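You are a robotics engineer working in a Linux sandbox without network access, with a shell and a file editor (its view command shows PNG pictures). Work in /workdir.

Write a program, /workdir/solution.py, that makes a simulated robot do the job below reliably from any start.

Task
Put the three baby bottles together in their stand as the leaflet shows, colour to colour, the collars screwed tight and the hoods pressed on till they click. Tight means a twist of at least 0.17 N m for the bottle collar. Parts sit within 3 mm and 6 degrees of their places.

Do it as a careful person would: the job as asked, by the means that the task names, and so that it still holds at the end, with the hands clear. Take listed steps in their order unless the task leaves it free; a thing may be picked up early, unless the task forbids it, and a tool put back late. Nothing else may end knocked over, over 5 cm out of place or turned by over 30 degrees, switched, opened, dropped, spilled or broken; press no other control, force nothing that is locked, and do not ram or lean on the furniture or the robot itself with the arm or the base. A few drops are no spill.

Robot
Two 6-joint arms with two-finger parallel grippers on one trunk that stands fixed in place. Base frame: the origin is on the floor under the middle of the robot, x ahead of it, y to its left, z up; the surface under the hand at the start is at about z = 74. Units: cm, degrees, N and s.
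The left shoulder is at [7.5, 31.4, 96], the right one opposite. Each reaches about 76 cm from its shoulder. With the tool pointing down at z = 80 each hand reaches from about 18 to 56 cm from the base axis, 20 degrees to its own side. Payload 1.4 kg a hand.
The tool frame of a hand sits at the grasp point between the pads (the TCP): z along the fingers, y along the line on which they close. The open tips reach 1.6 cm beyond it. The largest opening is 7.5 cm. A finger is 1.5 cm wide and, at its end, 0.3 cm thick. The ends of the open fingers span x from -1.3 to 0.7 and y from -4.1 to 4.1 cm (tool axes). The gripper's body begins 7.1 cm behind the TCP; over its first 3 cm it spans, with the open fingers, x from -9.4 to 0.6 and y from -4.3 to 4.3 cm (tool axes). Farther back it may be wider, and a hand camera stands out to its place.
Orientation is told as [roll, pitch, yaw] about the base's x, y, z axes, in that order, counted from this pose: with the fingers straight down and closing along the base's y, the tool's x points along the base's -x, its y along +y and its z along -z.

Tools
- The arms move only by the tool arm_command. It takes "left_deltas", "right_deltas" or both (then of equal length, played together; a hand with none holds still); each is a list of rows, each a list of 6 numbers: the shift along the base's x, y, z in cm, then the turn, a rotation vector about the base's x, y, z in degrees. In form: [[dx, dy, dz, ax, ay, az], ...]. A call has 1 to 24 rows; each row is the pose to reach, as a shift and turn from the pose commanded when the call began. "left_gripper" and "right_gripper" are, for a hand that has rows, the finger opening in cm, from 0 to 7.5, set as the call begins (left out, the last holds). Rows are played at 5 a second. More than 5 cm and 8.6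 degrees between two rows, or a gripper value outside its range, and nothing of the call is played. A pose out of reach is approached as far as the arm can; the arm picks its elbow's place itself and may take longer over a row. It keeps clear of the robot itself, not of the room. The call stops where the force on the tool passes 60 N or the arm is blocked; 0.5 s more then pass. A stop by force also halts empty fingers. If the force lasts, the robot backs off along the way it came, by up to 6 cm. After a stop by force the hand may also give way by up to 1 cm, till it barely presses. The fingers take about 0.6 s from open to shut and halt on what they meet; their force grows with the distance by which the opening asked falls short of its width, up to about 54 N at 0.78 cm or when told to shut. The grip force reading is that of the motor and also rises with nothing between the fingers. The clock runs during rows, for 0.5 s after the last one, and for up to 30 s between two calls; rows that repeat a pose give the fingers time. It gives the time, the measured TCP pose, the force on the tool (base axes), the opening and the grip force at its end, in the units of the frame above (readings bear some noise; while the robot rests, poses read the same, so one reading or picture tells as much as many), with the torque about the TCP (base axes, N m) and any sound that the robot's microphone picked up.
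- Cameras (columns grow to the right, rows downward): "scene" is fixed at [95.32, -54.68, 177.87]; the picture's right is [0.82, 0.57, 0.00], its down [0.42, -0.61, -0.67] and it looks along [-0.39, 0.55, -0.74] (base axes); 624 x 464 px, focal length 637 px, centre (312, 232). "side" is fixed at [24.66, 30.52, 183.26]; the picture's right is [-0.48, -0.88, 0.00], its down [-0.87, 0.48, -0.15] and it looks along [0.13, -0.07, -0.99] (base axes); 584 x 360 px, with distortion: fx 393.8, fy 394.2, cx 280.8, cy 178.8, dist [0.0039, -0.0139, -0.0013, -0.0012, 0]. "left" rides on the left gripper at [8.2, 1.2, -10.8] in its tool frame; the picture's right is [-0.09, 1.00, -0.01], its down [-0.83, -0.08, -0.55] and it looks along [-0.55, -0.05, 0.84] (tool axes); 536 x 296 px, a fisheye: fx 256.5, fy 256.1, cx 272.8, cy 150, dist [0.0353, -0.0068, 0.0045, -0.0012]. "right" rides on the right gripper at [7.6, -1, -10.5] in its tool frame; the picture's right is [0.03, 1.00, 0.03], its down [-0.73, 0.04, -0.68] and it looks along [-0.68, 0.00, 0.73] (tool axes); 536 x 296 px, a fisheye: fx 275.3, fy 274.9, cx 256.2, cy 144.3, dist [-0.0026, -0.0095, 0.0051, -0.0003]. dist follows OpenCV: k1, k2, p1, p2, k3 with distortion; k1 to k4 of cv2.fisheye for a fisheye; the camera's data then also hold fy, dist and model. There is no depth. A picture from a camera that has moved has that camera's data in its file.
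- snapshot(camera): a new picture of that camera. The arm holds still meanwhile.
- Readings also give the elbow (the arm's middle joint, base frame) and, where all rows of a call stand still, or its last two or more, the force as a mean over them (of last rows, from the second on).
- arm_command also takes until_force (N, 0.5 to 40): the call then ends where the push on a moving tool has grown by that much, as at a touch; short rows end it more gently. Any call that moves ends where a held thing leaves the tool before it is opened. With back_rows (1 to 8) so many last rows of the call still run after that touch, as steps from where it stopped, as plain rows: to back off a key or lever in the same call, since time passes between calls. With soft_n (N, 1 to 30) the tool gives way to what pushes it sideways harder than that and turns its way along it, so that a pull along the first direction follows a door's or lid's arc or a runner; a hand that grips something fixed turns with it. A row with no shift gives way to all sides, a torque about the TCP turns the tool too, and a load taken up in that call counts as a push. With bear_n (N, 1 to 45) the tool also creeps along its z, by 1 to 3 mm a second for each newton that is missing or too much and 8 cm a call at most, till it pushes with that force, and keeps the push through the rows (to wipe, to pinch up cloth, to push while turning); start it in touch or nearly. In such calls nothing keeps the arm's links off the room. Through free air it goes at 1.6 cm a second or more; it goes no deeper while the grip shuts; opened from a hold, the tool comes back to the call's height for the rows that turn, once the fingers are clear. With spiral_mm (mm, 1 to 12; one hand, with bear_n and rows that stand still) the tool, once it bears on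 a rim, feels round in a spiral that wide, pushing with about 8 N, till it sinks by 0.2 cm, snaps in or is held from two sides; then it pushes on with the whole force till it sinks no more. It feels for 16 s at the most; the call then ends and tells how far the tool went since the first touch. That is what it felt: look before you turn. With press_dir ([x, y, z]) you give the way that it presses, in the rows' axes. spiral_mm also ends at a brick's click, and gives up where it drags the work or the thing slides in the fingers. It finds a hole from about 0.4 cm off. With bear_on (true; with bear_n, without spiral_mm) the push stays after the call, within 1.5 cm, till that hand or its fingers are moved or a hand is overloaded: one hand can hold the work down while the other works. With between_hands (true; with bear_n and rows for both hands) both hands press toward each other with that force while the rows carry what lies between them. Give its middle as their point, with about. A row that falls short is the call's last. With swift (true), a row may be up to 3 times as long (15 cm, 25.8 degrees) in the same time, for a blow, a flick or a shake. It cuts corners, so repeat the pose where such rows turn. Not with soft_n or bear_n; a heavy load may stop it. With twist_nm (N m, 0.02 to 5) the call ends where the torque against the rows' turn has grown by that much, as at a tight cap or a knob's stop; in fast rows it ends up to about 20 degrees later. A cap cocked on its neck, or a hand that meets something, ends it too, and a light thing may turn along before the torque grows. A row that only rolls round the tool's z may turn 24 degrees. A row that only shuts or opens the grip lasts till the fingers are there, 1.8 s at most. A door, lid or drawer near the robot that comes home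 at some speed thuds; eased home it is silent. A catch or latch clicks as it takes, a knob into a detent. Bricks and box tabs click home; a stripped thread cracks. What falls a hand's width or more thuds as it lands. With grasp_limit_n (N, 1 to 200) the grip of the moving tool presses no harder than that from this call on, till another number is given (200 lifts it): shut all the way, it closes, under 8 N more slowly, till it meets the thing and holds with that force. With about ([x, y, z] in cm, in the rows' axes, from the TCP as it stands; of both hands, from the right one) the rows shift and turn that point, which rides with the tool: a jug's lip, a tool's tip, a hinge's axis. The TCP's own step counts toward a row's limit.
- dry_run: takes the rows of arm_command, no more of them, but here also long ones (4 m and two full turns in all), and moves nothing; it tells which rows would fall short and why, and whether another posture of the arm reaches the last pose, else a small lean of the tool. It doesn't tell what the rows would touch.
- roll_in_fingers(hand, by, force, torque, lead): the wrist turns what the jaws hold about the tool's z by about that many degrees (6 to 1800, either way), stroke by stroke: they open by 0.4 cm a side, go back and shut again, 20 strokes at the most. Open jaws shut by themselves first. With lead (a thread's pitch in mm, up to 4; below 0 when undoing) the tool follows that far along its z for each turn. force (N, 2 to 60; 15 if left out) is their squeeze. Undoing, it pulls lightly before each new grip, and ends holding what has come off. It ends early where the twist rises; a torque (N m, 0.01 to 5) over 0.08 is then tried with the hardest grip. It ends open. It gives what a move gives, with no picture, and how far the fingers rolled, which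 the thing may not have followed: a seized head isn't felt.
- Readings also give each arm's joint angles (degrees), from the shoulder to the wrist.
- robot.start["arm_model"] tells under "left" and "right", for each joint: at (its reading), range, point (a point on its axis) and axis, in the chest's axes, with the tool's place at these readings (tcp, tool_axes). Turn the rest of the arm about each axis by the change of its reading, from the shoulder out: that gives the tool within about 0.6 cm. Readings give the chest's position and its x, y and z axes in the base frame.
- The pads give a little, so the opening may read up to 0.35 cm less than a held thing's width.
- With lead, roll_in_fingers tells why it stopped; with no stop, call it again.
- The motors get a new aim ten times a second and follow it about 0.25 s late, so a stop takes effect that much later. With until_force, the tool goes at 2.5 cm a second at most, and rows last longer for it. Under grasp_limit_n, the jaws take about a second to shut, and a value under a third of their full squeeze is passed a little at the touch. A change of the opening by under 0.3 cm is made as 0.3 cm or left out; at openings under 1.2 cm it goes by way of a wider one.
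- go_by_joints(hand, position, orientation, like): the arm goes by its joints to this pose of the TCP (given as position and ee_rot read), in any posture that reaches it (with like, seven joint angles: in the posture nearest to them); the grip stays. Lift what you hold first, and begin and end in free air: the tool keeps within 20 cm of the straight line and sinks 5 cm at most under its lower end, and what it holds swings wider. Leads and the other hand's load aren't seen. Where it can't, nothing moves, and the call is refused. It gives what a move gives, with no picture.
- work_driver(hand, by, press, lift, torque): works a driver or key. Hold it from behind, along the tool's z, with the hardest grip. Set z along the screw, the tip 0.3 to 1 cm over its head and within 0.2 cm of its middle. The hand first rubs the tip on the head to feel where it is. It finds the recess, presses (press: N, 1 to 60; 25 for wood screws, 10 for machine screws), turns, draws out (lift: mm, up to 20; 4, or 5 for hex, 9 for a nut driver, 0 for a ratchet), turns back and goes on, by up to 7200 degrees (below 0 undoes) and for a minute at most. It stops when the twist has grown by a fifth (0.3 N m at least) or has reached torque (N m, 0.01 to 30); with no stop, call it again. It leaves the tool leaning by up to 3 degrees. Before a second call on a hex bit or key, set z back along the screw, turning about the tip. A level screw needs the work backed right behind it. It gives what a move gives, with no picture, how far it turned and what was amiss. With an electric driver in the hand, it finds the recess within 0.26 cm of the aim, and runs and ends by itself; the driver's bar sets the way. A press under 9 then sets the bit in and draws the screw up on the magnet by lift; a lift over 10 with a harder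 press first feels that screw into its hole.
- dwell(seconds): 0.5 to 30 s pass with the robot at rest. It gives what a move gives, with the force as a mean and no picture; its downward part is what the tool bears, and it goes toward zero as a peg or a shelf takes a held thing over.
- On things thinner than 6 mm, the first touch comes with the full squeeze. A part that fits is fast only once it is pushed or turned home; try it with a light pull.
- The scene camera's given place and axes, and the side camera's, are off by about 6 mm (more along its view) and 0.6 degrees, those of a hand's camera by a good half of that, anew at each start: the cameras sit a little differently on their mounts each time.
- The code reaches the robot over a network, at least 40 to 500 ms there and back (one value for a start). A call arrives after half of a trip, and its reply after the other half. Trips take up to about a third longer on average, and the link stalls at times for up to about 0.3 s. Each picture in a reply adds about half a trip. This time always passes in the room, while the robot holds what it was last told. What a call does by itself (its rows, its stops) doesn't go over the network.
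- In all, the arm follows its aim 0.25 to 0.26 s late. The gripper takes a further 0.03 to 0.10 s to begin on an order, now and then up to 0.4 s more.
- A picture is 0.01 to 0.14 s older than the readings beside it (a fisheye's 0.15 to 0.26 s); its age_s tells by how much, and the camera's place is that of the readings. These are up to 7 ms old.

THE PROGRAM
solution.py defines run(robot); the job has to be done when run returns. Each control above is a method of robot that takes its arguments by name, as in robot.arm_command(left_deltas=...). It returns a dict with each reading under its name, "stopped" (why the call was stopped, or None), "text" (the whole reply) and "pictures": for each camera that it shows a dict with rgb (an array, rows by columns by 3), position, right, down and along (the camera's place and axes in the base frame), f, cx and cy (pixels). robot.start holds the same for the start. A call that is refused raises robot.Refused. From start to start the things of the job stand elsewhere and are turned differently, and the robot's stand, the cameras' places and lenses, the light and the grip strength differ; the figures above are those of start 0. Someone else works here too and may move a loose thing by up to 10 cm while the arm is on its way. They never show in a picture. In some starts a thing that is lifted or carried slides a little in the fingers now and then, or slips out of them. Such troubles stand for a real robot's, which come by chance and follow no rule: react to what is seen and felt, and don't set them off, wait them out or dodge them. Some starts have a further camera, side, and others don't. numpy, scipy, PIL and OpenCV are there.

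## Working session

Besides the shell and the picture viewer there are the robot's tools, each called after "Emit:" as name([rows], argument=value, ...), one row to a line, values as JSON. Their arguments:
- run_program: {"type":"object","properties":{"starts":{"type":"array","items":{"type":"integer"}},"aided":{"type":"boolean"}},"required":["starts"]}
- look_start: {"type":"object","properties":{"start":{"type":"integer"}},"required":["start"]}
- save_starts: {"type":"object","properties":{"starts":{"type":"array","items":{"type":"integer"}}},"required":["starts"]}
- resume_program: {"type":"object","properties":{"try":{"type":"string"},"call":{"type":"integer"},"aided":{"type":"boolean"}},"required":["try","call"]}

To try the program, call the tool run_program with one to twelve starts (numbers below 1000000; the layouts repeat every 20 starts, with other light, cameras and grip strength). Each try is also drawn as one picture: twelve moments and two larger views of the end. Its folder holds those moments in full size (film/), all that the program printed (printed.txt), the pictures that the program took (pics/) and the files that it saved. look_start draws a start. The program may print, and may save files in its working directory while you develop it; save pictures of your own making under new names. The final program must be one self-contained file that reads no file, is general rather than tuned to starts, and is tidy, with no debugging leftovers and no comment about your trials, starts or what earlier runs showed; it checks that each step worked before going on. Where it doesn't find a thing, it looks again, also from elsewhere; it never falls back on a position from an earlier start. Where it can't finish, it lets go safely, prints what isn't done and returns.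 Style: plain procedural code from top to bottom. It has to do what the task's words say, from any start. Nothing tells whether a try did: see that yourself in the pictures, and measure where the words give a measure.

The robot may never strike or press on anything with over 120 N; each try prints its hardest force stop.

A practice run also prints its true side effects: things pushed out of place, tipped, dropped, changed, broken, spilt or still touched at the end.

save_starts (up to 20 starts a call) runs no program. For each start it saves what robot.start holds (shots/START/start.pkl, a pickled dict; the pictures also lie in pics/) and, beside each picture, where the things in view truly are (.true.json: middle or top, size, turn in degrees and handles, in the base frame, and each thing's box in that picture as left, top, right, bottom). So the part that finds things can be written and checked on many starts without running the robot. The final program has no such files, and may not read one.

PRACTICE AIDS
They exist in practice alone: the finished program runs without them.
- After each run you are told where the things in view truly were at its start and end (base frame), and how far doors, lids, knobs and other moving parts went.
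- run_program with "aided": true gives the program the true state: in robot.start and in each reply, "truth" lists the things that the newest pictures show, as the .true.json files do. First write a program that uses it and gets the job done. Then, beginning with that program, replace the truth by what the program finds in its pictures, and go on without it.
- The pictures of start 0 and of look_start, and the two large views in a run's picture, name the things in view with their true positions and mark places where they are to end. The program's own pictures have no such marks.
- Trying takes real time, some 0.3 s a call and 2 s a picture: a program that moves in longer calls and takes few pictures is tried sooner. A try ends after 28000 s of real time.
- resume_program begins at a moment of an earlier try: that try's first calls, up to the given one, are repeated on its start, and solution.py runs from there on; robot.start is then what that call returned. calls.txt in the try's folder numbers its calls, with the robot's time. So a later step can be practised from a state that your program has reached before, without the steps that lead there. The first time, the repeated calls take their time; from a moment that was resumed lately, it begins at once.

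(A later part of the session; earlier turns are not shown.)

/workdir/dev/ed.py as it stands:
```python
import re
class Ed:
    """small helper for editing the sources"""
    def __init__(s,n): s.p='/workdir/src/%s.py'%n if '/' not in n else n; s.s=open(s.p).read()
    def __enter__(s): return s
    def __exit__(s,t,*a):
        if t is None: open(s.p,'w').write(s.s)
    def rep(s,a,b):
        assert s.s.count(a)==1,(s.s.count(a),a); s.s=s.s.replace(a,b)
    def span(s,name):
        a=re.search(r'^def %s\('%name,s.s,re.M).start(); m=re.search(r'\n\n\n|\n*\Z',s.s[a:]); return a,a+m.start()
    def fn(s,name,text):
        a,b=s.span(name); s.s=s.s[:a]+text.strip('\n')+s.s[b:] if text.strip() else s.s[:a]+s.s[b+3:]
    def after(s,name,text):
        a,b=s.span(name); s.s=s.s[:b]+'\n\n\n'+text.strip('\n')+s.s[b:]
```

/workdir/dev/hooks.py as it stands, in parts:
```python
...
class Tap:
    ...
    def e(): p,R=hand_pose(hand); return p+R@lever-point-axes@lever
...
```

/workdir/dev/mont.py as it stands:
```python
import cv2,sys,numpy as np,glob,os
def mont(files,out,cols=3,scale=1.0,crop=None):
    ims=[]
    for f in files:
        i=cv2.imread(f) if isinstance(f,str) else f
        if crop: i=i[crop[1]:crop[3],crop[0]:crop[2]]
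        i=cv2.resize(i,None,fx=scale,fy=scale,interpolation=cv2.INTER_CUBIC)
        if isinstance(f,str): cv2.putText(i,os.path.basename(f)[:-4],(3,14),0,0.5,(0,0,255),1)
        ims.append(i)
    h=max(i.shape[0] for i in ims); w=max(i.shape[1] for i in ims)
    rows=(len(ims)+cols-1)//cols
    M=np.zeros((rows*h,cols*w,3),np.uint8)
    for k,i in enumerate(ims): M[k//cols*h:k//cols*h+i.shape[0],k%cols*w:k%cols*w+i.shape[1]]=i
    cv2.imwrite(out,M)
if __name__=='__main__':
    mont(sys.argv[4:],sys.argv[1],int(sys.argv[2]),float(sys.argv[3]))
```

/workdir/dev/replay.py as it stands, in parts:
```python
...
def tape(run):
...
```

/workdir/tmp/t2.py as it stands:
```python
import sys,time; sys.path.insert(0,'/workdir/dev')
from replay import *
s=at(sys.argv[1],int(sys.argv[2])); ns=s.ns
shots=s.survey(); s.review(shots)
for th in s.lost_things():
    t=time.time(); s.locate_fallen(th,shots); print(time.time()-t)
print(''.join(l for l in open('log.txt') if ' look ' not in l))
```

```bash
cd /workdir; grep -h Error runs/039*/log.txt; cat runs/039*/log.txt | grep SCAT | python3 -c "
import sys,numpy as np,collections
D=collections.defaultdict(list)
for l in sys.stdin:
    w=l.split('SCAT')[1].split()
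    if w[6]=='none': D[w[0],w[1]].append('h%.0f:GONE'%float(w[4])); continue
    a=np.array(w[2:5],float); b=np.array(w[6:10],float); D[w[0],w[1]].append('h%.0f:d%.0f,t%.0f%s'%(a[2],np.linalg.norm(a[:2]-b[:2]),b[3],',z%.0f'%b[2] if b[2]>(6.5 if w[0]=='bottle' else 3) else ''))
for k in sorted(D): print(k,' '.join(sorted(D[k],key=lambda s:float(s[1:].split(':')[0]))))
"
```

```text
('bottle', '1.8') h6:d10,t90 h7:d0,t0 h7:GONE h8:d8,t90 h11:d0,t0,z7 h12:d17,t90 h14:d12,t90 h14:d30,t90 h15:d15,t91 h17:d7,t90
('bottle', '4.8') h6:GONE h9:d5,t90 h14:d8,t90 h14:d10,t90 h15:d9,t90 h15:d0,t0 h15:d12,t90 h17:d12,t90
('collar', '1.8') h3:d1,t0 h4:d1,t0 h5:d1,t0 h7:d1,t37 h8:d6,t180 h9:d1,t0,z4 h10:d12,t0 h10:d5,t180 h12:GONE h13:d11,t0
('collar', '4.8') h4:d1,t0 h7:d1,t0 h7:d1,t0 h7:d7,t0 h9:d0,t0 h13:GONE h15:d6,t180
('hood', '1.8') h6:d14,t103 h6:d84,t103 h9:d22,t103 h10:d3,t103 h10:d5,t103 h13:d10,t56,z4 h14:d9,t180 h14:d7,t0,z6
('hood', '4.8') h4:d1,t0 h4:d1,t0 h5:d12,t103 h6:d14,t103 h7:d4,t103 h10:d1,t0 h12:d16,t102 h12:d1,t0,z6 h16:d21,t102
('teat', '1.8') h6:d0,t0 h6:d4,t111 h7:d2,t0 h7:d3,t111 h8:GONE h9:d5,t0 h10:d1,t0 h12:d0,t0,z5
('teat', '4.8') h4:d5,t111 h6:GONE h7:d1,t0 h7:d5,t111 h8:GONE h10:d2,t111 h10:d4,t111 h11:d4,t111 h12:d9,t0
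('vent', '1.8') h21:d11,t81 h21:d0,t0,z5 h21:d10,t81 h22:d4,t81 h22:d19,t81 h23:d5,t81 h24:d16,t81
('vent', '4.8') h20:GONE h21:GONE h21:d2,t0,z6 h21:d1,t0,z15 h21:d16,t81 h22:d8,t111,z4 h22:d1,t81,z5 h24:d0,t0,z5 h27:d1,t0,z6
```

```bash
cd /workdir && export OMP_NUM_THREADS=1 && python3 - <<'P'
import sys; sys.path.insert(0,'/workdir/dev')
from ed import Ed
with Ed('a_head') as e:
    e.rep('"hood": (0, 90, 180)}','"hood": (0, 103, 180)}')
    e.rep('"hood": range(0, 21, 4)}','"hood": range(0, 29, 4)}')
P
grep -n "survey" runs/038_start1/log.txt | head -3; grep -n "survey" runs/038_start0/log.txt | head -5;  python3 tmp/t2.py 38/1 83 | cut -c1-150
```

```text
1:[2 0] survey 
64:[82 121] survey 
126:[121 164] survey 
1:[2 0] survey 
84:[104 141] survey 
188:[188 278] survey 
229:[227 319] survey 
280:[267 377] survey 
[82 121] survey 
```

```bash
cd /workdir && sed -n 64,127p runs/038_start1/log.txt | grep -v " look " | cut -c1-150;  sed -n 229,280p runs/038_start0/log.txt | grep -v " look " | cut -c1-150; cat > tmp/t4.py <<'P'
import sys; sys.path.insert(0,'/workdir/dev')
from replay import *
T=tape(sys.argv[1]); n=int(sys.argv[2])
F=[t[2]['pictures'][t[1]['camera']]['file'] for t in T if t[0]=='snapshot' and n<t[3]<n+42]
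ims=[cv2.imread(F[int(k)]) for k in sys.argv[3:]]
cv2.imwrite('/workdir/tmp/m.jpg',np.vstack([np.hstack(ims[i:i+3]) for i in range(0,len(ims),3)]))
P
python3 tmp/t4.py 38/1 82 0 3 5 6 7 8 9 12 13
```

```text
[82 121] survey 
[121 164] find_lost [..] 
[121 164]  locate_fallen ybot [..] 
[121 164]   patches 8.0 0.57@70,30 0.46@72,20 0.45@70,12 0.45@66,22 0.44@67,40 0.37@38,12
[121 164]   patches 8.7 0.28@38,14
[121 164]   patches 11.3 0.17@38,16
[121 164]   patches 4.3 0.55@72,20 0.51@43,8 0.47@74,10 0.42@72,16 0.39@54,2 0.36@31,17
[121 164]   patches 7.7 0.37@39,12
[121 164]   lead [54.    2.    2.55] tilt 90 score 1.15 [48.12  3.73  2.55] [ 0.87 -0.5   0.  ]
[121 164]   lead [71.5  16.5   2.55] tilt 90 score 0.53 [72.46  5.94  2.55] [-0.31  0.95  0.  ]
[121 164]   lead [67.   40.    7.95] tilt 0 score 0.13 [65.75 37.75  0.  ] [0. 0. 1.]
[121 164]   lead [66.   22.    7.95] tilt 0 score 0.08 [67.   21.75  0.  ] [0. 0. 1.]
[121 164]   lead [70.5  12.    7.95] tilt 0 score -0.14 [68.  12.5  0. ] [0. 0. 1.]
[121 164]   lead [72.5  20.5   7.95] tilt 0 score 0.07 [73.25 18.25  0.  ] [0. 0. 1.]
[121 164]   lead [74.5  10.5   2.55] tilt 90 score 0.69 [69.85 15.28  2.55] [ 0.21 -0.98  0.  ]
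[121 164]   lead [43.    7.5   2.55] tilt 90 score 0.53 [40.77 13.88  2.55] [ 0.5  -0.87  0.  ]
[121 164]   lead [71.5  20.5   2.55] tilt 90 score 0.32 [67.67 28.16  2.55] [ 0.1  -0.99  0.  ]
[121 164]   lead [70.   30.    7.95] tilt 0 score 0.17 [67.5 32.   0. ] [0. 0. 1.]
[121 164]   -> ybot at [69.85 15.28  2.55] tilt 90.0 err [ 23.12 -18.09  -4.35] truetilt 0
[121 164]  -> gcol:0.1 ycol:0.1 pcol:0.2 ghoo:0.2 yhoo:0.2 phoo:0.2 ttea:0.1 ttea:0.2 ttea:0.1 gbot:0.2 ybot:30.5 pbot:0.3 gven:0.5 yven:0.4 pven:0.4 
[121 164] fit_part bottle yellow real 313 cpu 111
[121 164]  TROUBLE the yellow bottle is out of reach
[121 164] NOTE GIVE UP ('bottle', 'yellow')
[121 164] NOTE Trying again: the yellow bottle is out of reach.
[121 164] survey 
[227 319] survey 
[267 377] find_lost [..] 
[267 377]  locate_fallen gven [..] 
[267 377]   patches 2.5 0.61@56,-11 0.48@50,62 0.34@37,38 0.21@46,56 0.20@39,12
[267 377]   patches 5.8 0.21@36,38
[267 377]   lead [39.   12.5   1.86] tilt 81 score 1.37 [40.98  9.15  1.76] [-0.8   0.58  0.16]
[267 377]   lead [46.5  56.    1.86] tilt 81 score 0.33 [47.01 56.71  1.76] [0.4  0.9  0.16]
[267 377]   lead [36.5  37.5   5.19] tilt 81 score 0.91 [38.19 33.91  5.09] [0.1  0.98 0.16]
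[267 377]   lead [37.   37.5   1.86] tilt 81 score 0.78 [38.5  33.91  1.76] [0.   0.99 0.16]
[267 377]   lead [49.5  62.5   1.86] tilt 81 score 1.11 [49.51 62.96  1.76] [0.4  0.9  0.16]
[267 377]   lead [ 55.5  -11.     1.86] tilt 81 score 0.37 [ 56.92 -11.37   1.76] [0.97 0.21 0.16]
[267 377]   -> NOT FOUND
[267 377]  -> gcol:0.6 ycol:0.5 pcol:0.5 ghoo:0.6 yhoo:0.6 phoo:0.6 ttea:0.5 ttea:0.7 ttea:0.6 gbot:0.8 ybot:0.8 pbot:0.7 gven:LOST yven:1.0 pven:1.0 
[267 377] survey 
```

View /workdir/tmp/m.jpg

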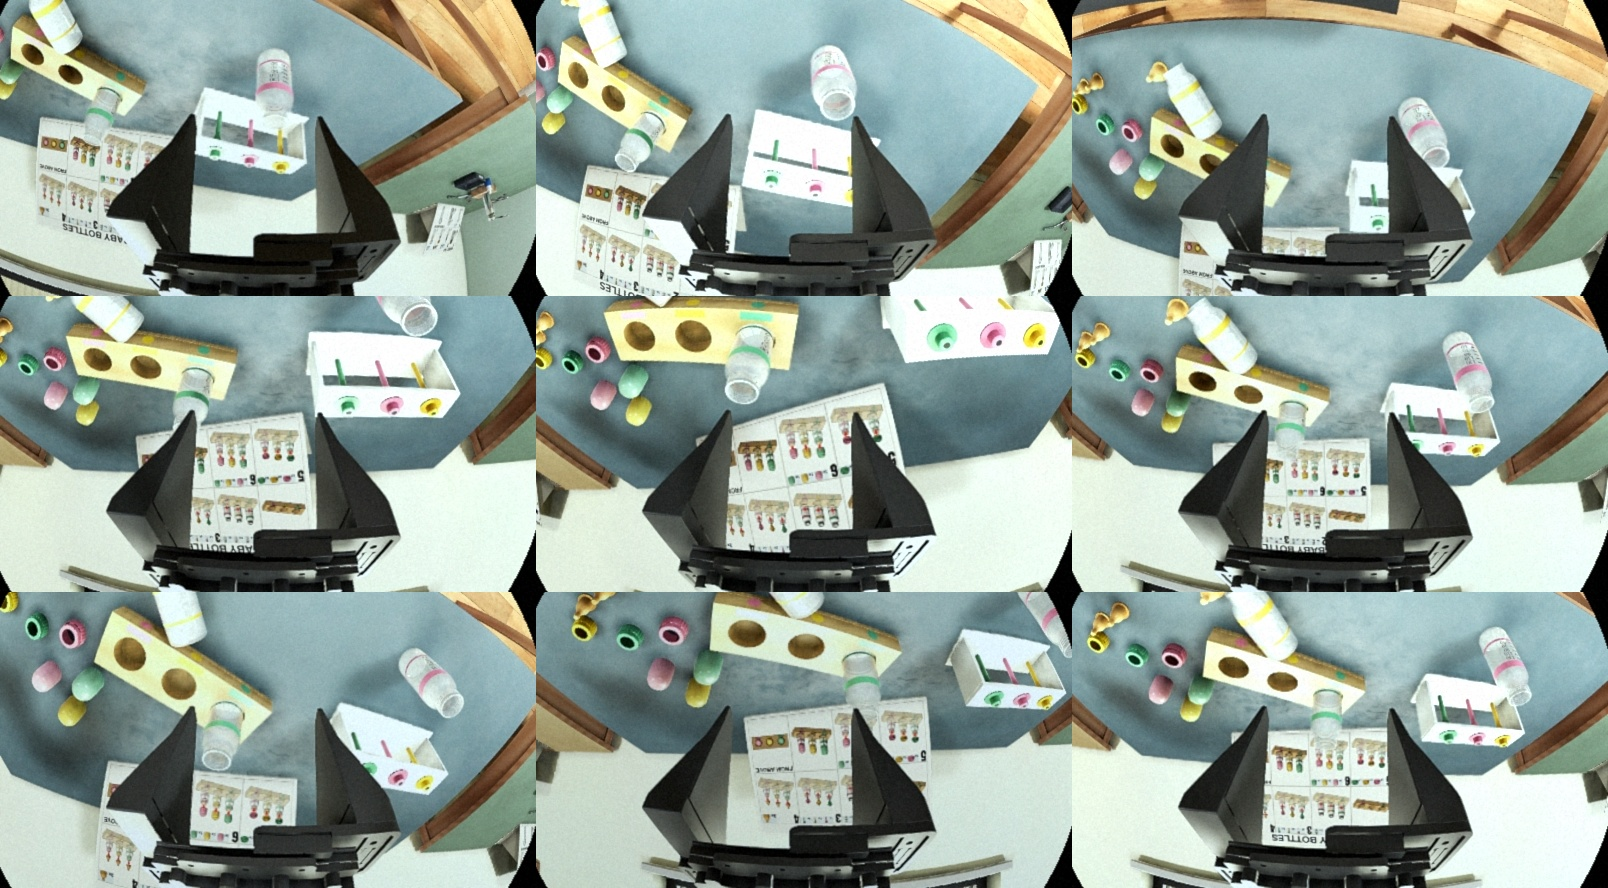

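```bash
cd /workdir && wc -l src/*.py && cat src/a_head.py src/e_find.py
```

```text
   139 src/a_head.py
   115 src/b_kin.py
   196 src/c_move.py
   486 src/d_see.py
   276 src/e_find.py
   216 src/f_plan.py
   541 src/g_work.py
   151 src/h_job.py
  2120 total
"""Put three baby bottles together in their stand.

Frames: the robot is commanded in its base frame.  Everything else is worked out
in the table frame, which has the base frame's axes and z = 0 on the table top.
Lengths are in cm; angles are in radians unless a name or a comment says degrees.
"""
import copy
import itertools

import cv2
import numpy as np
from scipy.linalg import block_diag
from scipy.spatial.transform import Rotation

HANDS = ("left", "right")
OTHER = {"left": "right", "right": "left"}
COLOURS = ("green", "yellow", "pink")
UP = np.array([0.0, 0.0, 1.0])

# ---------------------------------------------------------------- the arms

TABLE_HEIGHT = 74.0
SHOULDER = {"left": np.array([6.0, 30.0, 96.0]), "right": np.array([6.0, -30.0, 96.0])}
TOOL_DOWN = np.diag([-1.0, 1.0, -1.0])
WRIST_TO_TCP = np.array([4.4, 0.0, 16.635])
# Joints: swivel, shoulder, elbow, wrist pitch, wrist side, roll.
LOWER = np.radians([-140, -88, 25, -88, -88, -118])
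UPPER = np.radians([140, 118, 175, 88, 88, 118])
DEAD_BAND = np.radians([0.2, 0.65, 0.6, 0.55, 0.5, 0.4])
SLIP = np.radians([0.24, 0.42, 0.4, 0.42, 0.36, 0.3])  # how far a joint jumps when it breaks loose
STIFFNESS = np.array([80.0, 80.0, 80.0, 10.0, 10.0, 10.0])  # N m per radian
PLAY_WIDTH = np.radians(0.17)
SHOULDER_ONLY = np.array([0, 1, 0, 0, 0, 0])

# Sections of a finger: tool z, how far it reaches along tool x, its inner and its outer face.
FINGER = np.array([[1.55, -0.5, 0.01, 0.17], [0.65, -1.4, 0.01, 0.33], [-0.5, -2.4, 0.04, 0.53],
                   [-1.5, -3.25, 0.11, 0.7], [-5.35, -8.2, 0.3, 2.35], [-6.15, -9.4, 0.3, 2.35]])
FINGER_BACK = 0.75
PAD = np.array([-0.1, 0.0, 0.8])  # where a held part's axis crosses the pads, in the tool frame
# Opposite corners of the beam that the arms stand on, and of their two columns.
BODY = np.array([[[-12, -42, 8.5], [17, 42, 15.5]], [[0, 23.5, 15], [13.3, 36.5, 27]], [[0, -36.5, 15], [13.3, -23.5, 27]]])

# High poses, as swivel (degrees), distance from the shoulder, pitch and twist (degrees), and height if not the usual.
PARK = {"left": (35, 26, 5, 0, 26.5), "right": (-25, 26, 5, 0, 26.5)}
SURVEY = {"left": [(40, 19, 20, -20), (62, 22, -3, 0), (50, 34, 10, 20), (30, 28, 0, -20), (24, 37, 5, -20),
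                   (20, 19, -5, -20), (10, 28, 20, -20), (0, 37, 15, -20), (0, 17, 20, 0), (-10, 28, 0, 20),
                   (-20, 37, 5, 20), (-30, 45, 15, -20), (-30, 28, 25, 20), (-20, 19, 22, 20)],
          "right": [(10, 25, 22, 20), (20, 17, 15, 0), (20, 37, 10, 20), (40, 28, 5, -20), (40, 20, 20, -20)]}

# What makes the true hand differ from the read one; the pictures estimate all of it.
BASE, OFFSET, SAG, PLAY, DRIFT, MOUNT = (slice(k, k + 6) for k in range(0, 36, 6))
CALIBRATION = np.r_[0, 0, -0.25, np.radians([0, -0.85, 0]),
                    np.radians([0, 0, 0.5, 0, 0, 0]),
                    np.radians([0, 0.05, -0.05, 0.55, 0.9, 0]),
                    np.radians([0.15, 0.05, 0.03, 0.03, 0.1, 0.05]),
                    np.zeros(12)]
CALIBRATION_SD = np.r_[1.0, 0.3, 0.3, np.radians([0.2, 0.35, 0.05]),
                       np.radians([0.5, 0.45, 0.6, 2.5, 1.9, 2.5]),
                       np.radians([0, 0.03, 0.12, 0.2, 0.3, 0]),
                       np.radians([0.03, 0.03, 0.02, 0.02, 0.03, 0.02]),
                       np.radians([0.04, 0.05, 0.05, 0.07, 0.07, 0.07]),
                       0.32, 0.24, 0.4, np.radians([0.3, 0.3, 0.3])]

# ---------------------------------------------------------------- the parts

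# Half outlines (radius, height) of the round parts, from the bottom up.
PROFILE = {
    "bottle": np.array([[0, 0], [2.26, 0], [2.46, 0.33], [2.54, 3.0], [2.55, 8.2], [2.49, 9.04], [2.28, 9.7],
                        [1.84, 10.4], [1.77, 12.22], [0, 12.22]]),
    "vent": np.array([[0, -8.55], [0.43, -8.55], [0.48, -3.1], [1.42, -0.85], [1.42, -0.03], [1.77, -0.03],
                      [1.77, 0.15], [0.89, 0.15], [0.89, 1.26], [0.73, 1.38], [0, 1.38]]),
    "teat": np.array([[0, -0.02], [1.78, -0.02], [1.77, 0.2], [1.3, 0.21], [1.32, 1.26], [1.19, 1.76],
                      [0.55, 2.61], [0.53, 3.03], [0.54, 3.51], [0.37, 3.74], [0, 3.8]]),
    "collar": np.array([[0, 0], [2.25, 0], [2.28, 1.1], [2.17, 1.48], [1.99, 2.06], [0, 2.06]]),
    "hood": np.array([[0, 0], [2.28, 0], [2.29, 2.42], [2.22, 3.19], [2.14, 3.77], [1.9, 4.22],
                      [1.68, 4.53], [1.21, 4.71], [0, 4.8]]),
}
# Further circles that show on a part: radius, height, and whether they lie on its top.
MARKINGS = {"bottle": [(2.56, 2.97, False), (2.55, 3.32, False), (2.55, 7.42, False), (2.55, 8.5, False),
                       (1.53, 12.22, True)],
            "vent": [(0.37, 1.38, True)], "teat": [], "collar": [(1.41, 2.06, True)], "hood": []}
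# The parts as stacks of cylinders (radius, bottom, top), for keeping clear of them.
SOLID = {"bottle": [(2.55, 0, 9.7), (1.9, 0, 12.2)], "vent": [(1.76, -0.8, 0.15), (0.84, -8.55, 1.35)],
         "teat": [(1.77, 0, 0.2), (1.34, 0, 1.9), (0.7, 0, 3.8)], "collar": [(2.28, 0, 2.1)],
         "hood": [(2.31, 0, 4.8)]}
# The tilts (degrees) at which a part comes to rest on the table, and how far from them it may be let go.
STANCES = {"bottle": (0, 90), "vent": (81,), "teat": (0, 111), "collar": (0, 90, 180), "hood": (0, 103, 180)}
LEANS = {"bottle": [0], "vent": range(0, -49, -8), "teat": range(0, 37, 4), "collar": range(0, 29, 4), "hood": range(0, 29, 4)}
STAND_SIZE = np.array([13.52, 4.51, 3.33])  # half length, half width, height
RACK_SIZE = np.array([11.0, 2.6, 10.0])
HOLE_PITCH, HOLE_RADIUS = 8.5, 2.59

# For the search: the part of the table to go through, the heights of what doesn't stand on the table itself,
# and the circles (radius, height) that show each kind's colour.
WORK_AREA = np.array([[16, -42], [76, 82]])
REST = {"vent": RACK_SIZE[2] + 0.05, "hole": STAND_SIZE[2]}
PAINT = {"collar": (2.1, 1.7), "hood": (2.0, 4.0), "teat": (1.0, 2.0), "bottle": (2.56, 7.95), "vent": (0.89, 0.6),
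         "hole": (0, 0)}
SHADE = {"green": "green", "yellow": "yellow", "pink": "pink", "tan": "yellow"}
TINT = {"green": (0, -1 / 6, 0), "yellow": (0, 0, 1 / 22), "pink": (0, 1 / 12, 0)}  # against the table, in Lab values
LEAST_LIKENESS = {"collar": 0.45, "hood": 0.45, "teat": 0.43, "bottle": 0.28, "vent": 0.36, "hole": 0.45}

VOTE = {True: 1, None: 0, False: -1}  # a picture bears a thing out, doesn't tell, or denies it
BLUR = 0.3  # pixels by which an outline may seem larger or smaller than it is

# The leaflet's order, and each part's height once it is in its place.
SEAT = {"bottle": 0.78, "vent": 13.0, "teat": 13.17, "collar": 11.62, "hood": 12.95}
# Heights of a part over its place: where it arrives, where it must be centred, where it has entered, where it ends.
WAY_DOWN = {"bottle": (4.4, 2.5, 2.1, 0.1), "vent": (9.6, 0.4, 0.2, 0.2), "teat": (3.0, 0.9, 0.7, 0.7),
            "collar": (6.4, 1.7, 1.2, 0.5), "hood": (5.2, 0.6, 0.3, 0.3)}
STUCK = {"bottle": 0.8, "vent": 0.9, "teat": 2.5, "collar": 0.9, "hood": 0.5}  # a part that stays higher has met a rim
ASIDE = np.array([0, -0.15, 0.15, -0.3, 0.3])  # how far ahead of its place a part is aimed, attempt by attempt
# Per kind: the fingertips' height on the part, the opening that it reads there,
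# the opening to come with, and the squeeze in N.
GRIP = {"bottle": (7.0, 4.95, 7.5, 14), "vent": (0.35, 1.75, 4.0, 6), "teat": (0.6, 2.66, 4.5, 5),
        "collar": (0.3, 4.51, 6.2, 200), "hood": (1.2, 4.52, 6.4, 15)}
DEEP_GRIP = -0.45  # the fingertips' height on a collar that is on its bottle
SOFT = ("vent", "teat", "hood")  # the jaws squash these
SMALL = ("teat", "collar", "hood")  # these are too squat to topple
MOST_PITCH = {"bottle": 54, "vent": 58, "teat": 30, "collar": 22, "hood": 38}  # degrees, for putting a part in its place
EMPTY = 0.6  # jaws that shut to less than this hold nothing
ROUND_TEAT = 2.3  # the opening at which a held teat is round enough to go over the vent
THREAD, THREAD_LEAD = 560, 0.29 / 360  # degrees that run a collar down, and cm for each
TIGHT = 0.5  # N m as the wrist reads it, friction included; well over what the collar needs

# The link to the robot with its newest reading, each arm's state, the things on the table,
# the fixed boxes to keep clear of, the parts in each hole, the covariance of all estimates, and the steps done.
LINK = {}
ARM = {}
THINGS = []
BOXES = {}
STACKS = {}
BELIEF = {}
DONE = set()


class Trouble(Exception):
    """A step could not be done."""


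# ================================================================ searching pictures

def colour_at(shot, points):
    """The number in COLOURS of the colour along each row of points in the camera's frame, or -1."""
    _, a, b = np.median(sample(shot["lab"], project(shot, points)), axis=1).T
    return np.select([(a < -7) & (b > -8) & (b < -1.6 * a), (b > 17) & (np.abs(a) < 0.6 * b),
                      (a > 8) & (b < 1.1 * a)], range(3), -1)


def likeness(shot, points, tangents):
    """How well each row of edge points in the camera's frame lies along the picture's edges."""
    pixels = project(shot, points)
    tx, ty = np.moveaxis(unit(project(shot, points + 0.01 * tangents) - pixels), -1, 0)
    grain, shown = sample(shot["grain"], pixels), in_view(shot, points)
    along = grain[..., 0] * (ty * ty - tx * tx) - grain[..., 1] * 2 * tx * ty
    return (along * shown).sum(1) / np.maximum(shown.sum(1), 0.85 * shown.shape[1])


def sightings(shot, kind):
    """Where a picture seems to show upright things of a kind: the score, colour and ray of each.

    A round thing looks the same all round a circle about the camera's foot, so the search goes circle by circle.
    """
    if kind in shot:
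        return shot[kind]
    place, axes = camera_pose(shot)
    radius, height = PAINT[kind]
    paint = [[radius * np.cos(angle), radius * np.sin(angle), height] for angle in np.linspace(-1, 1, 5)]
    found, spacing = [], (place[2] - REST.get(kind, 0)) / 170
    for away in np.arange(0.5, 300 if kind == "vent" else 230) * spacing:
        eye = np.array([away, 0, 170 * spacing])
        spins = Rotation.from_rotvec(np.linspace(0, 2 * np.pi, int(6 + 6 * away / spacing))[:, None] * UP).as_matrix()
        spots, spins = (place - eye @ spins)[:, :2], spins @ axes
        spins = spins[in_view(shot, (height * UP - eye) @ spins) & np.all((spots > WORK_AREA[0]) & (spots < WORK_AREA[1]), 1)]
        colours = colour_at(shot, (paint - eye) @ spins) if len(spins) and kind != "hole" else np.ones(len(spins), int)
        spins, colours = spins[colours >= 0], colours[colours >= 0]
        if len(spins):
            step = 4 * np.linalg.norm(eye) / shot["f"]
            points, tangents, _ = circle(HOLE_RADIUS, 0, step) if kind == "hole" else round_outline(kind, eye, step)
            above = points[:, 2] > -0.1
            scores = likeness(shot, (points[above] - eye) @ spins, tangents[above] @ spins)
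            found += [(scores[k], COLOURS[colours[k]], -eye @ spins[k]) for k in np.flatnonzero(scores > LEAST_LIKENESS[kind])]
    shot[kind] = []
    for sighting in sorted(found, key=lambda each: -each[0]):
        if all(np.linalg.norm(sighting[2] - other[2]) > 3 for other in shot[kind]):
            shot[kind].append(sighting)
    return shot[kind]


def accounted_for(shot, points, shades):
    """Which points in the camera's frame are in line with a known part of one of these shades."""
    known = [origin + axes[:, 2] * PAINT[thing["kind"]][1] for thing, origin, axes in in_sight(shot, THINGS)
             if thing["kind"] in PAINT and SHADE[thing["colour"]] in shades]
    return (np.linalg.norm(np.cross(unit(points)[..., None, :], np.reshape(known, (-1, 3))), axis=-1) <= 2.4).any(-1)


def unclaimed(shots, kind, colour):
    """The sightings that no known part accounts for: their scores, their spots, and picture and ray of each."""
    scores, spots, sources = [], np.zeros((0, 3)), []
    shades = COLOURS if kind == "hole" else [SHADE[colour]]
    for shot in shots:
        place, axes = camera_pose(shot)
        for score, shade, ray in sightings(shot, kind):
            if shade == SHADE[colour] and not accounted_for(shot, ray + axes[2] * PAINT[kind][1], shades):
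                spots = np.vstack([spots, place + axes @ ray * (REST.get(kind, 0) - place[2]) / (axes[2] @ ray)])
                scores.append(score)
                sources.append((shot, ray))
    return np.array(scores), spots, sources


def aim_at(shot, thing, ray):
    """Learn from a thing having been sighted along a ray, unless that is too far from what is known."""
    rows, slopes = sensitivity(shot, thing)
    cov = slopes @ BELIEF["cov"][np.ix_(rows, rows)] @ slopes.T
    across = np.c_[np.linalg.svd(ray[None])[2][1:], np.zeros((2, 3))]
    miss = -across[:, :3] @ seen_from(shot, thing)[0]
    pull = np.linalg.solve(across @ cov @ across.T + 0.3 ** 2 * np.eye(2), miss)
    if miss @ pull < 14:
        absorb(rows, slopes, cov @ across.T @ pull, across.T @ across / 0.3 ** 2)


def copy_estimate():
    return copy.deepcopy([BELIEF, *ARM.values(), *THINGS])


def restore_estimate(saved):
    for state, values in zip([BELIEF, *ARM.values(), *THINGS], copy.deepcopy(saved)):
        state.update(values)


def locate(thing, shots):
    """Try a part at the spots where most sightings agree, and put it where most pictures bear it out."""
    scores, spots, sources = unclaimed(shots, thing["kind"], thing["colour"])
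    near = np.linalg.norm(spots[:, None] - spots, axis=2) < 3
    weights = (scores - LEAST_LIKENESS[thing["kind"]]) ** 2
    support = near @ weights + weights
    before = copy_estimate()
    most, chosen = 1, before
    for _ in range(12):
        if not support.any() or most > 4:
            break
        best = support.argmax()
        support[near[best]] = 0
        put_whole(thing, spots[best], np.eye(3), [4, 4, 0.1 if thing["kind"] == "vent" else 0.01, 0.002, 0.002, 0])
        for k in sorted(np.flatnonzero(scores > scores[best] - 0.15), key=lambda k: np.linalg.norm(spots[k] - spots[best])):
            aim_at(sources[k][0], thing, sources[k][1])
        aimed, votes = copy_estimate(), sum(VOTE[observe(shot, thing)] for shot in shots)
        if votes > most:
            most, chosen = votes, aimed
        restore_estimate(before)
    restore_estimate(chosen)


def rest_height(kind, tilt):
    """How high a part's origin is over what it touches at this tilt."""
    return (PROFILE[kind] @ [abs(np.sin(tilt)), -np.cos(tilt)]).max()


def patches(shots, shade, level, on_stand):
    """Where on a level most pictures show a patch of colour that nothing accounts for: its strength, x and y."""
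    x, y = np.meshgrid(*(np.arange(low, high, 0.5) for low, high in WORK_AREA.T))
    cells = np.c_[x.ravel(), y.ravel(), np.full(x.size, level)]
    votes, views = np.zeros(x.size), np.zeros(x.size)
    for shot in shots:
        place, axes = camera_pose(shot)
        points = (cells - place) @ axes
        shown = in_view(shot, points) & ~accounted_for(shot, points, COLOURS)
        shown &= ~behind_boxes(shot, points * (9 if shade == "yellow" else 1))  # the stand's wood looks yellow
        if shown.any():
            tint = sample(shot["lab"], project(shot, points)) @ TINT[shade]
            votes += shown & (tint > np.median(tint[shown]) + 1) & (colour_at(shot, points[:, None]) == COLOURS.index(shade))
            views += shown
    share = (votes / (views + 2)).reshape(x.shape)
    strength = cv2.GaussianBlur(share, (0, 0), 1) - cv2.GaussianBlur(share, (0, 0), 8)
    peaks = (strength == cv2.dilate(strength, np.ones((9, 9)))) & (strength > 0.15)
    over = np.all(np.abs((cells - the_stand()["at"]) @ the_stand()["axes"])[:, :2] < STAND_SIZE[:2] + (2 if on_stand else -2), 1)
    return [(strength.flat[k], *cells[k, :2]) for k in np.flatnonzero(peaks.ravel() & (over == on_stand))]


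def best_pose(shots, thing, middle, tilt):
    """The score, the origin and the axes of a part's best fit at this tilt, with its coloured bit near middle."""
    shifts = np.array(list(itertools.product(np.arange(-12, 13) / 4, np.arange(-12, 13) / 4, [0])))
    views = sorted(((np.linalg.norm(place - middle), k) for k, (place, axes) in enumerate(map(camera_pose, shots))
                    if in_view(shots[k], (middle - place) @ axes)))[:7]
    fits = []
    for heading in np.radians(np.arange(0, 360, 6 if np.sin(tilt) > 0.1 else 360)):
        axes = about(2, heading) @ about(1, tilt)
        trial = {**thing, "at": middle - axes[:, 2] * PAINT[thing["kind"]][1], "axes": axes, "squash": 1}
        scores = np.zeros(len(shifts))
        for shot in (shots[k] for _, k in views):
            points, tangents, _, share = visible_edges(shot, trial, *seen_from(shot, trial), in_sight(shot, THINGS))
            if len(points) > 14:
                some = slice(None, None, 1 + len(points) // 60)
                moved = points[some] + (shifts @ camera_pose(shot)[1])[:, None]
                scores += share * (likeness(shot, moved, tangents[some]) - 0.1)
        fits.append((scores.max(), trial["at"] + shifts[scores.argmax()], axes))
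    return max(fits, key=lambda fit: fit[0])


def locate_fallen(thing, shots):
    """Search for a part in every way that it may have come to rest: on the table, in a hole or on the stand."""
    kind, (radius, height), leads = thing["kind"], PAINT[thing["kind"]], []
    for tilt, floor in itertools.product(np.radians(STANCES[kind]), (0, SEAT["bottle"], STAND_SIZE[2])):
        if floor != SEAT["bottle"] or (kind == "bottle" and not tilt):
            z = floor + rest_height(kind, tilt) + height * np.cos(tilt)
            leads += [(*patch, z, tilt) for patch in
                      patches(shots, SHADE[thing["colour"]], z + 0.7 * radius * np.sin(tilt), floor > 0)]
    fits = [best_pose(shots, thing, np.array(middle), tilt) for _, *middle, tilt in sorted(leads)[-10:]]
    before = copy_estimate()
    for _, at, axes in sorted(fits, key=lambda fit: -fit[0])[:3]:
        put_whole(thing, at, axes, [0.25, 0.25, 0.05, 0.02, 0.02, 0.05])
        votes = sum(VOTE[observe(shot, thing)] for shot in shots)
        restore_estimate(before)
        if votes > 1:
            return put_whole(thing, at, axes, [0.25, 0.25, 0.05, 0.02, 0.02, 0.05])


def locate_stand(stand, shots):
    """Put the stand where three holes are sighted in a row."""
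    scores, spots, _ = unclaimed(shots, "hole", "tan")
    rows = []
    for first, last in itertools.combinations(spots[scores > 0.65], 2):
        if abs(np.linalg.norm(last - first) - 2 * HOLE_PITCH) < 1.2:
            support = [(np.linalg.norm(spots - hole, axis=1) < 1.2) @ (scores - LEAST_LIKENESS["hole"]) ** 2
                       for hole in (first, (first + last) / 2, last)]
            rows.append((np.prod(support), *(first + last)[:2] / 2, np.arctan2(*(last - first)[1::-1])))
    if rows and max(rows)[0] > 0.001:
        _, x, y, yaw = max(rows)
        put_thing(stand, [x, y, 0], about(2, yaw), [0.6, 0.6, 0.01, 0.002, 0.002, 0.04])


def read_marks(stand, shots):
    """Tell each hole's colour by how much redder than the wood the marks beside it are."""
    marks = np.array([[0, side * y, z] for side in (-1, 1) for y, z in ((3.6, STAND_SIZE[2]), (STAND_SIZE[1], 1.8))])
    places = np.array([-HOLE_PITCH, 0, HOLE_PITCH])
    redness, count = np.zeros(3), np.zeros(3)
    for shot in shots:
        origin, axes = seen_from(shot, stand)
        eye = -origin @ axes
        facing = marks[(marks[:, 2] > 3) | (eye[1] / marks[:, 1] > 2)]
        mark, wood = ((facing + (places[:, None, None] + aside) * [1, 0, 0]) @ axes.T + origin for aside in (0, 3.3))
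        shown = in_view(shot, mark) & in_view(shot, wood)
        change = sample(shot["lab"], project(shot, mark)) - sample(shot["lab"], project(shot, wood))
        redness += (change[..., 1] * shown).sum(1)
        count += shown.sum(1)
    stand["holes"] = dict(zip(COLOURS, places[np.argsort(redness / np.maximum(count, 1))]))
    stand["shown"] = count.min() > 0


def review(shots):
    """Fit all things to pictures that were taken before. Gives, per thing, how many more bear it out than deny it."""
    votes = np.zeros(len(THINGS))
    for shot in shots:
        arm = ARM[shot["hand"]]
        shot.pop(("jacobian", None), None)
        look(shot["hand"], shot)
        votes += [VOTE[thing["seen"]] for thing in THINGS]
        arm["cal"][DRIFT] = 0
        forget(arm["index"][DRIFT], CALIBRATION_SD[DRIFT])
    return votes


def find_lost(shots):
    """Search these pictures for all things whose place isn't known."""
    lost = lost_things()
    for thing in lost:
        if thing["astray"] and the_stand()["shown"]:
            locate_fallen(thing, shots)
        if not thing["shown"]:
            (locate_stand if thing["kind"] == "stand" else locate)(thing, shots)
    for thing, votes in zip(THINGS, review(shots)):
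        thing["astray"] = False
        if votes <= 0 and among(thing, lost):
            lose(thing)
    if the_stand()["shown"] and among(the_stand(), lost):
        read_marks(the_stand(), shots)
    vents = np.array([thing["at"] for thing in THINGS if thing["kind"] == "vent" and thing["shown"]])
    if len(vents) == 3 and "rack" not in BOXES:
        along = np.linalg.svd(vents - vents.mean(0))[2][0]
        BOXES["rack"] = (vents.mean(0) * [1, 1, 0], about(2, np.arctan2(along[1], along[0])), RACK_SIZE * [-1, -1, 0], RACK_SIZE)


def grip_axes(thing):
    """In the tool frame: the way across a held part between the pads, the jaws' line, and the part's axis."""
    return about(1, grip_pitch(thing))


def find_in_hand(shot, thing):
    """Search for how a held part has slid and turned between the pads. False if it isn't there.

    The camera hardly sees a shift along its view, so a slide along the part's own axis is taken as the likelier one.
    """
    hand = thing["holder"]
    grid = np.array(list(itertools.product(np.arange(-10, 11) / 10, [0], np.arange(-20, 21) / 13)))
    shifts, slides = grid @ grip_axes(thing).T, []
    for angle in np.radians(np.arange(-27, 28, 1.5)):
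        spin = about(1, angle)
        turned = {**thing, "at": PAD + spin @ (thing["at"] - PAD), "axes": spin @ thing["axes"]}
        points, tangents, _, _ = visible_edges(shot, turned, *seen_from(shot, turned), [])
        if len(points) > 14:
            some = slice(None, None, 1 + len(points) // 80)
            scores = likeness(shot, points[some] + (shifts @ camera_pose(shot, hand)[1])[:, None], tangents[some])
            unlikely = np.abs(grid) @ [2.5, 0, 0.6] + 2 * abs(angle)
            scores -= 0.08 * unlikely + 0.06 * (unlikely > 0)
            slides.append((scores.max(), angle, scores.argmax()))
    score, angle, best = max(slides, default=(0, 0, 0))
    if score < LEAST_LIKENESS[thing["kind"]] - 0.05:
        return False
    if angle or grid[best].any():
        for each in held_by(hand):
            each.update(at=PAD + about(1, angle) @ (each["at"] - PAD) + shifts[best], axes=about(1, angle) @ each["axes"])
        size = np.linalg.norm(grid[best]) + abs(angle)
        loosen(held_by(hand), PAD, [0.2 * size, 0.03, 0.08, 0.01, 0.015 + 0.2 * abs(angle), 0.01], grip_axes(thing))
        thing["seen"] = observe(shot, thing)
    return True
```

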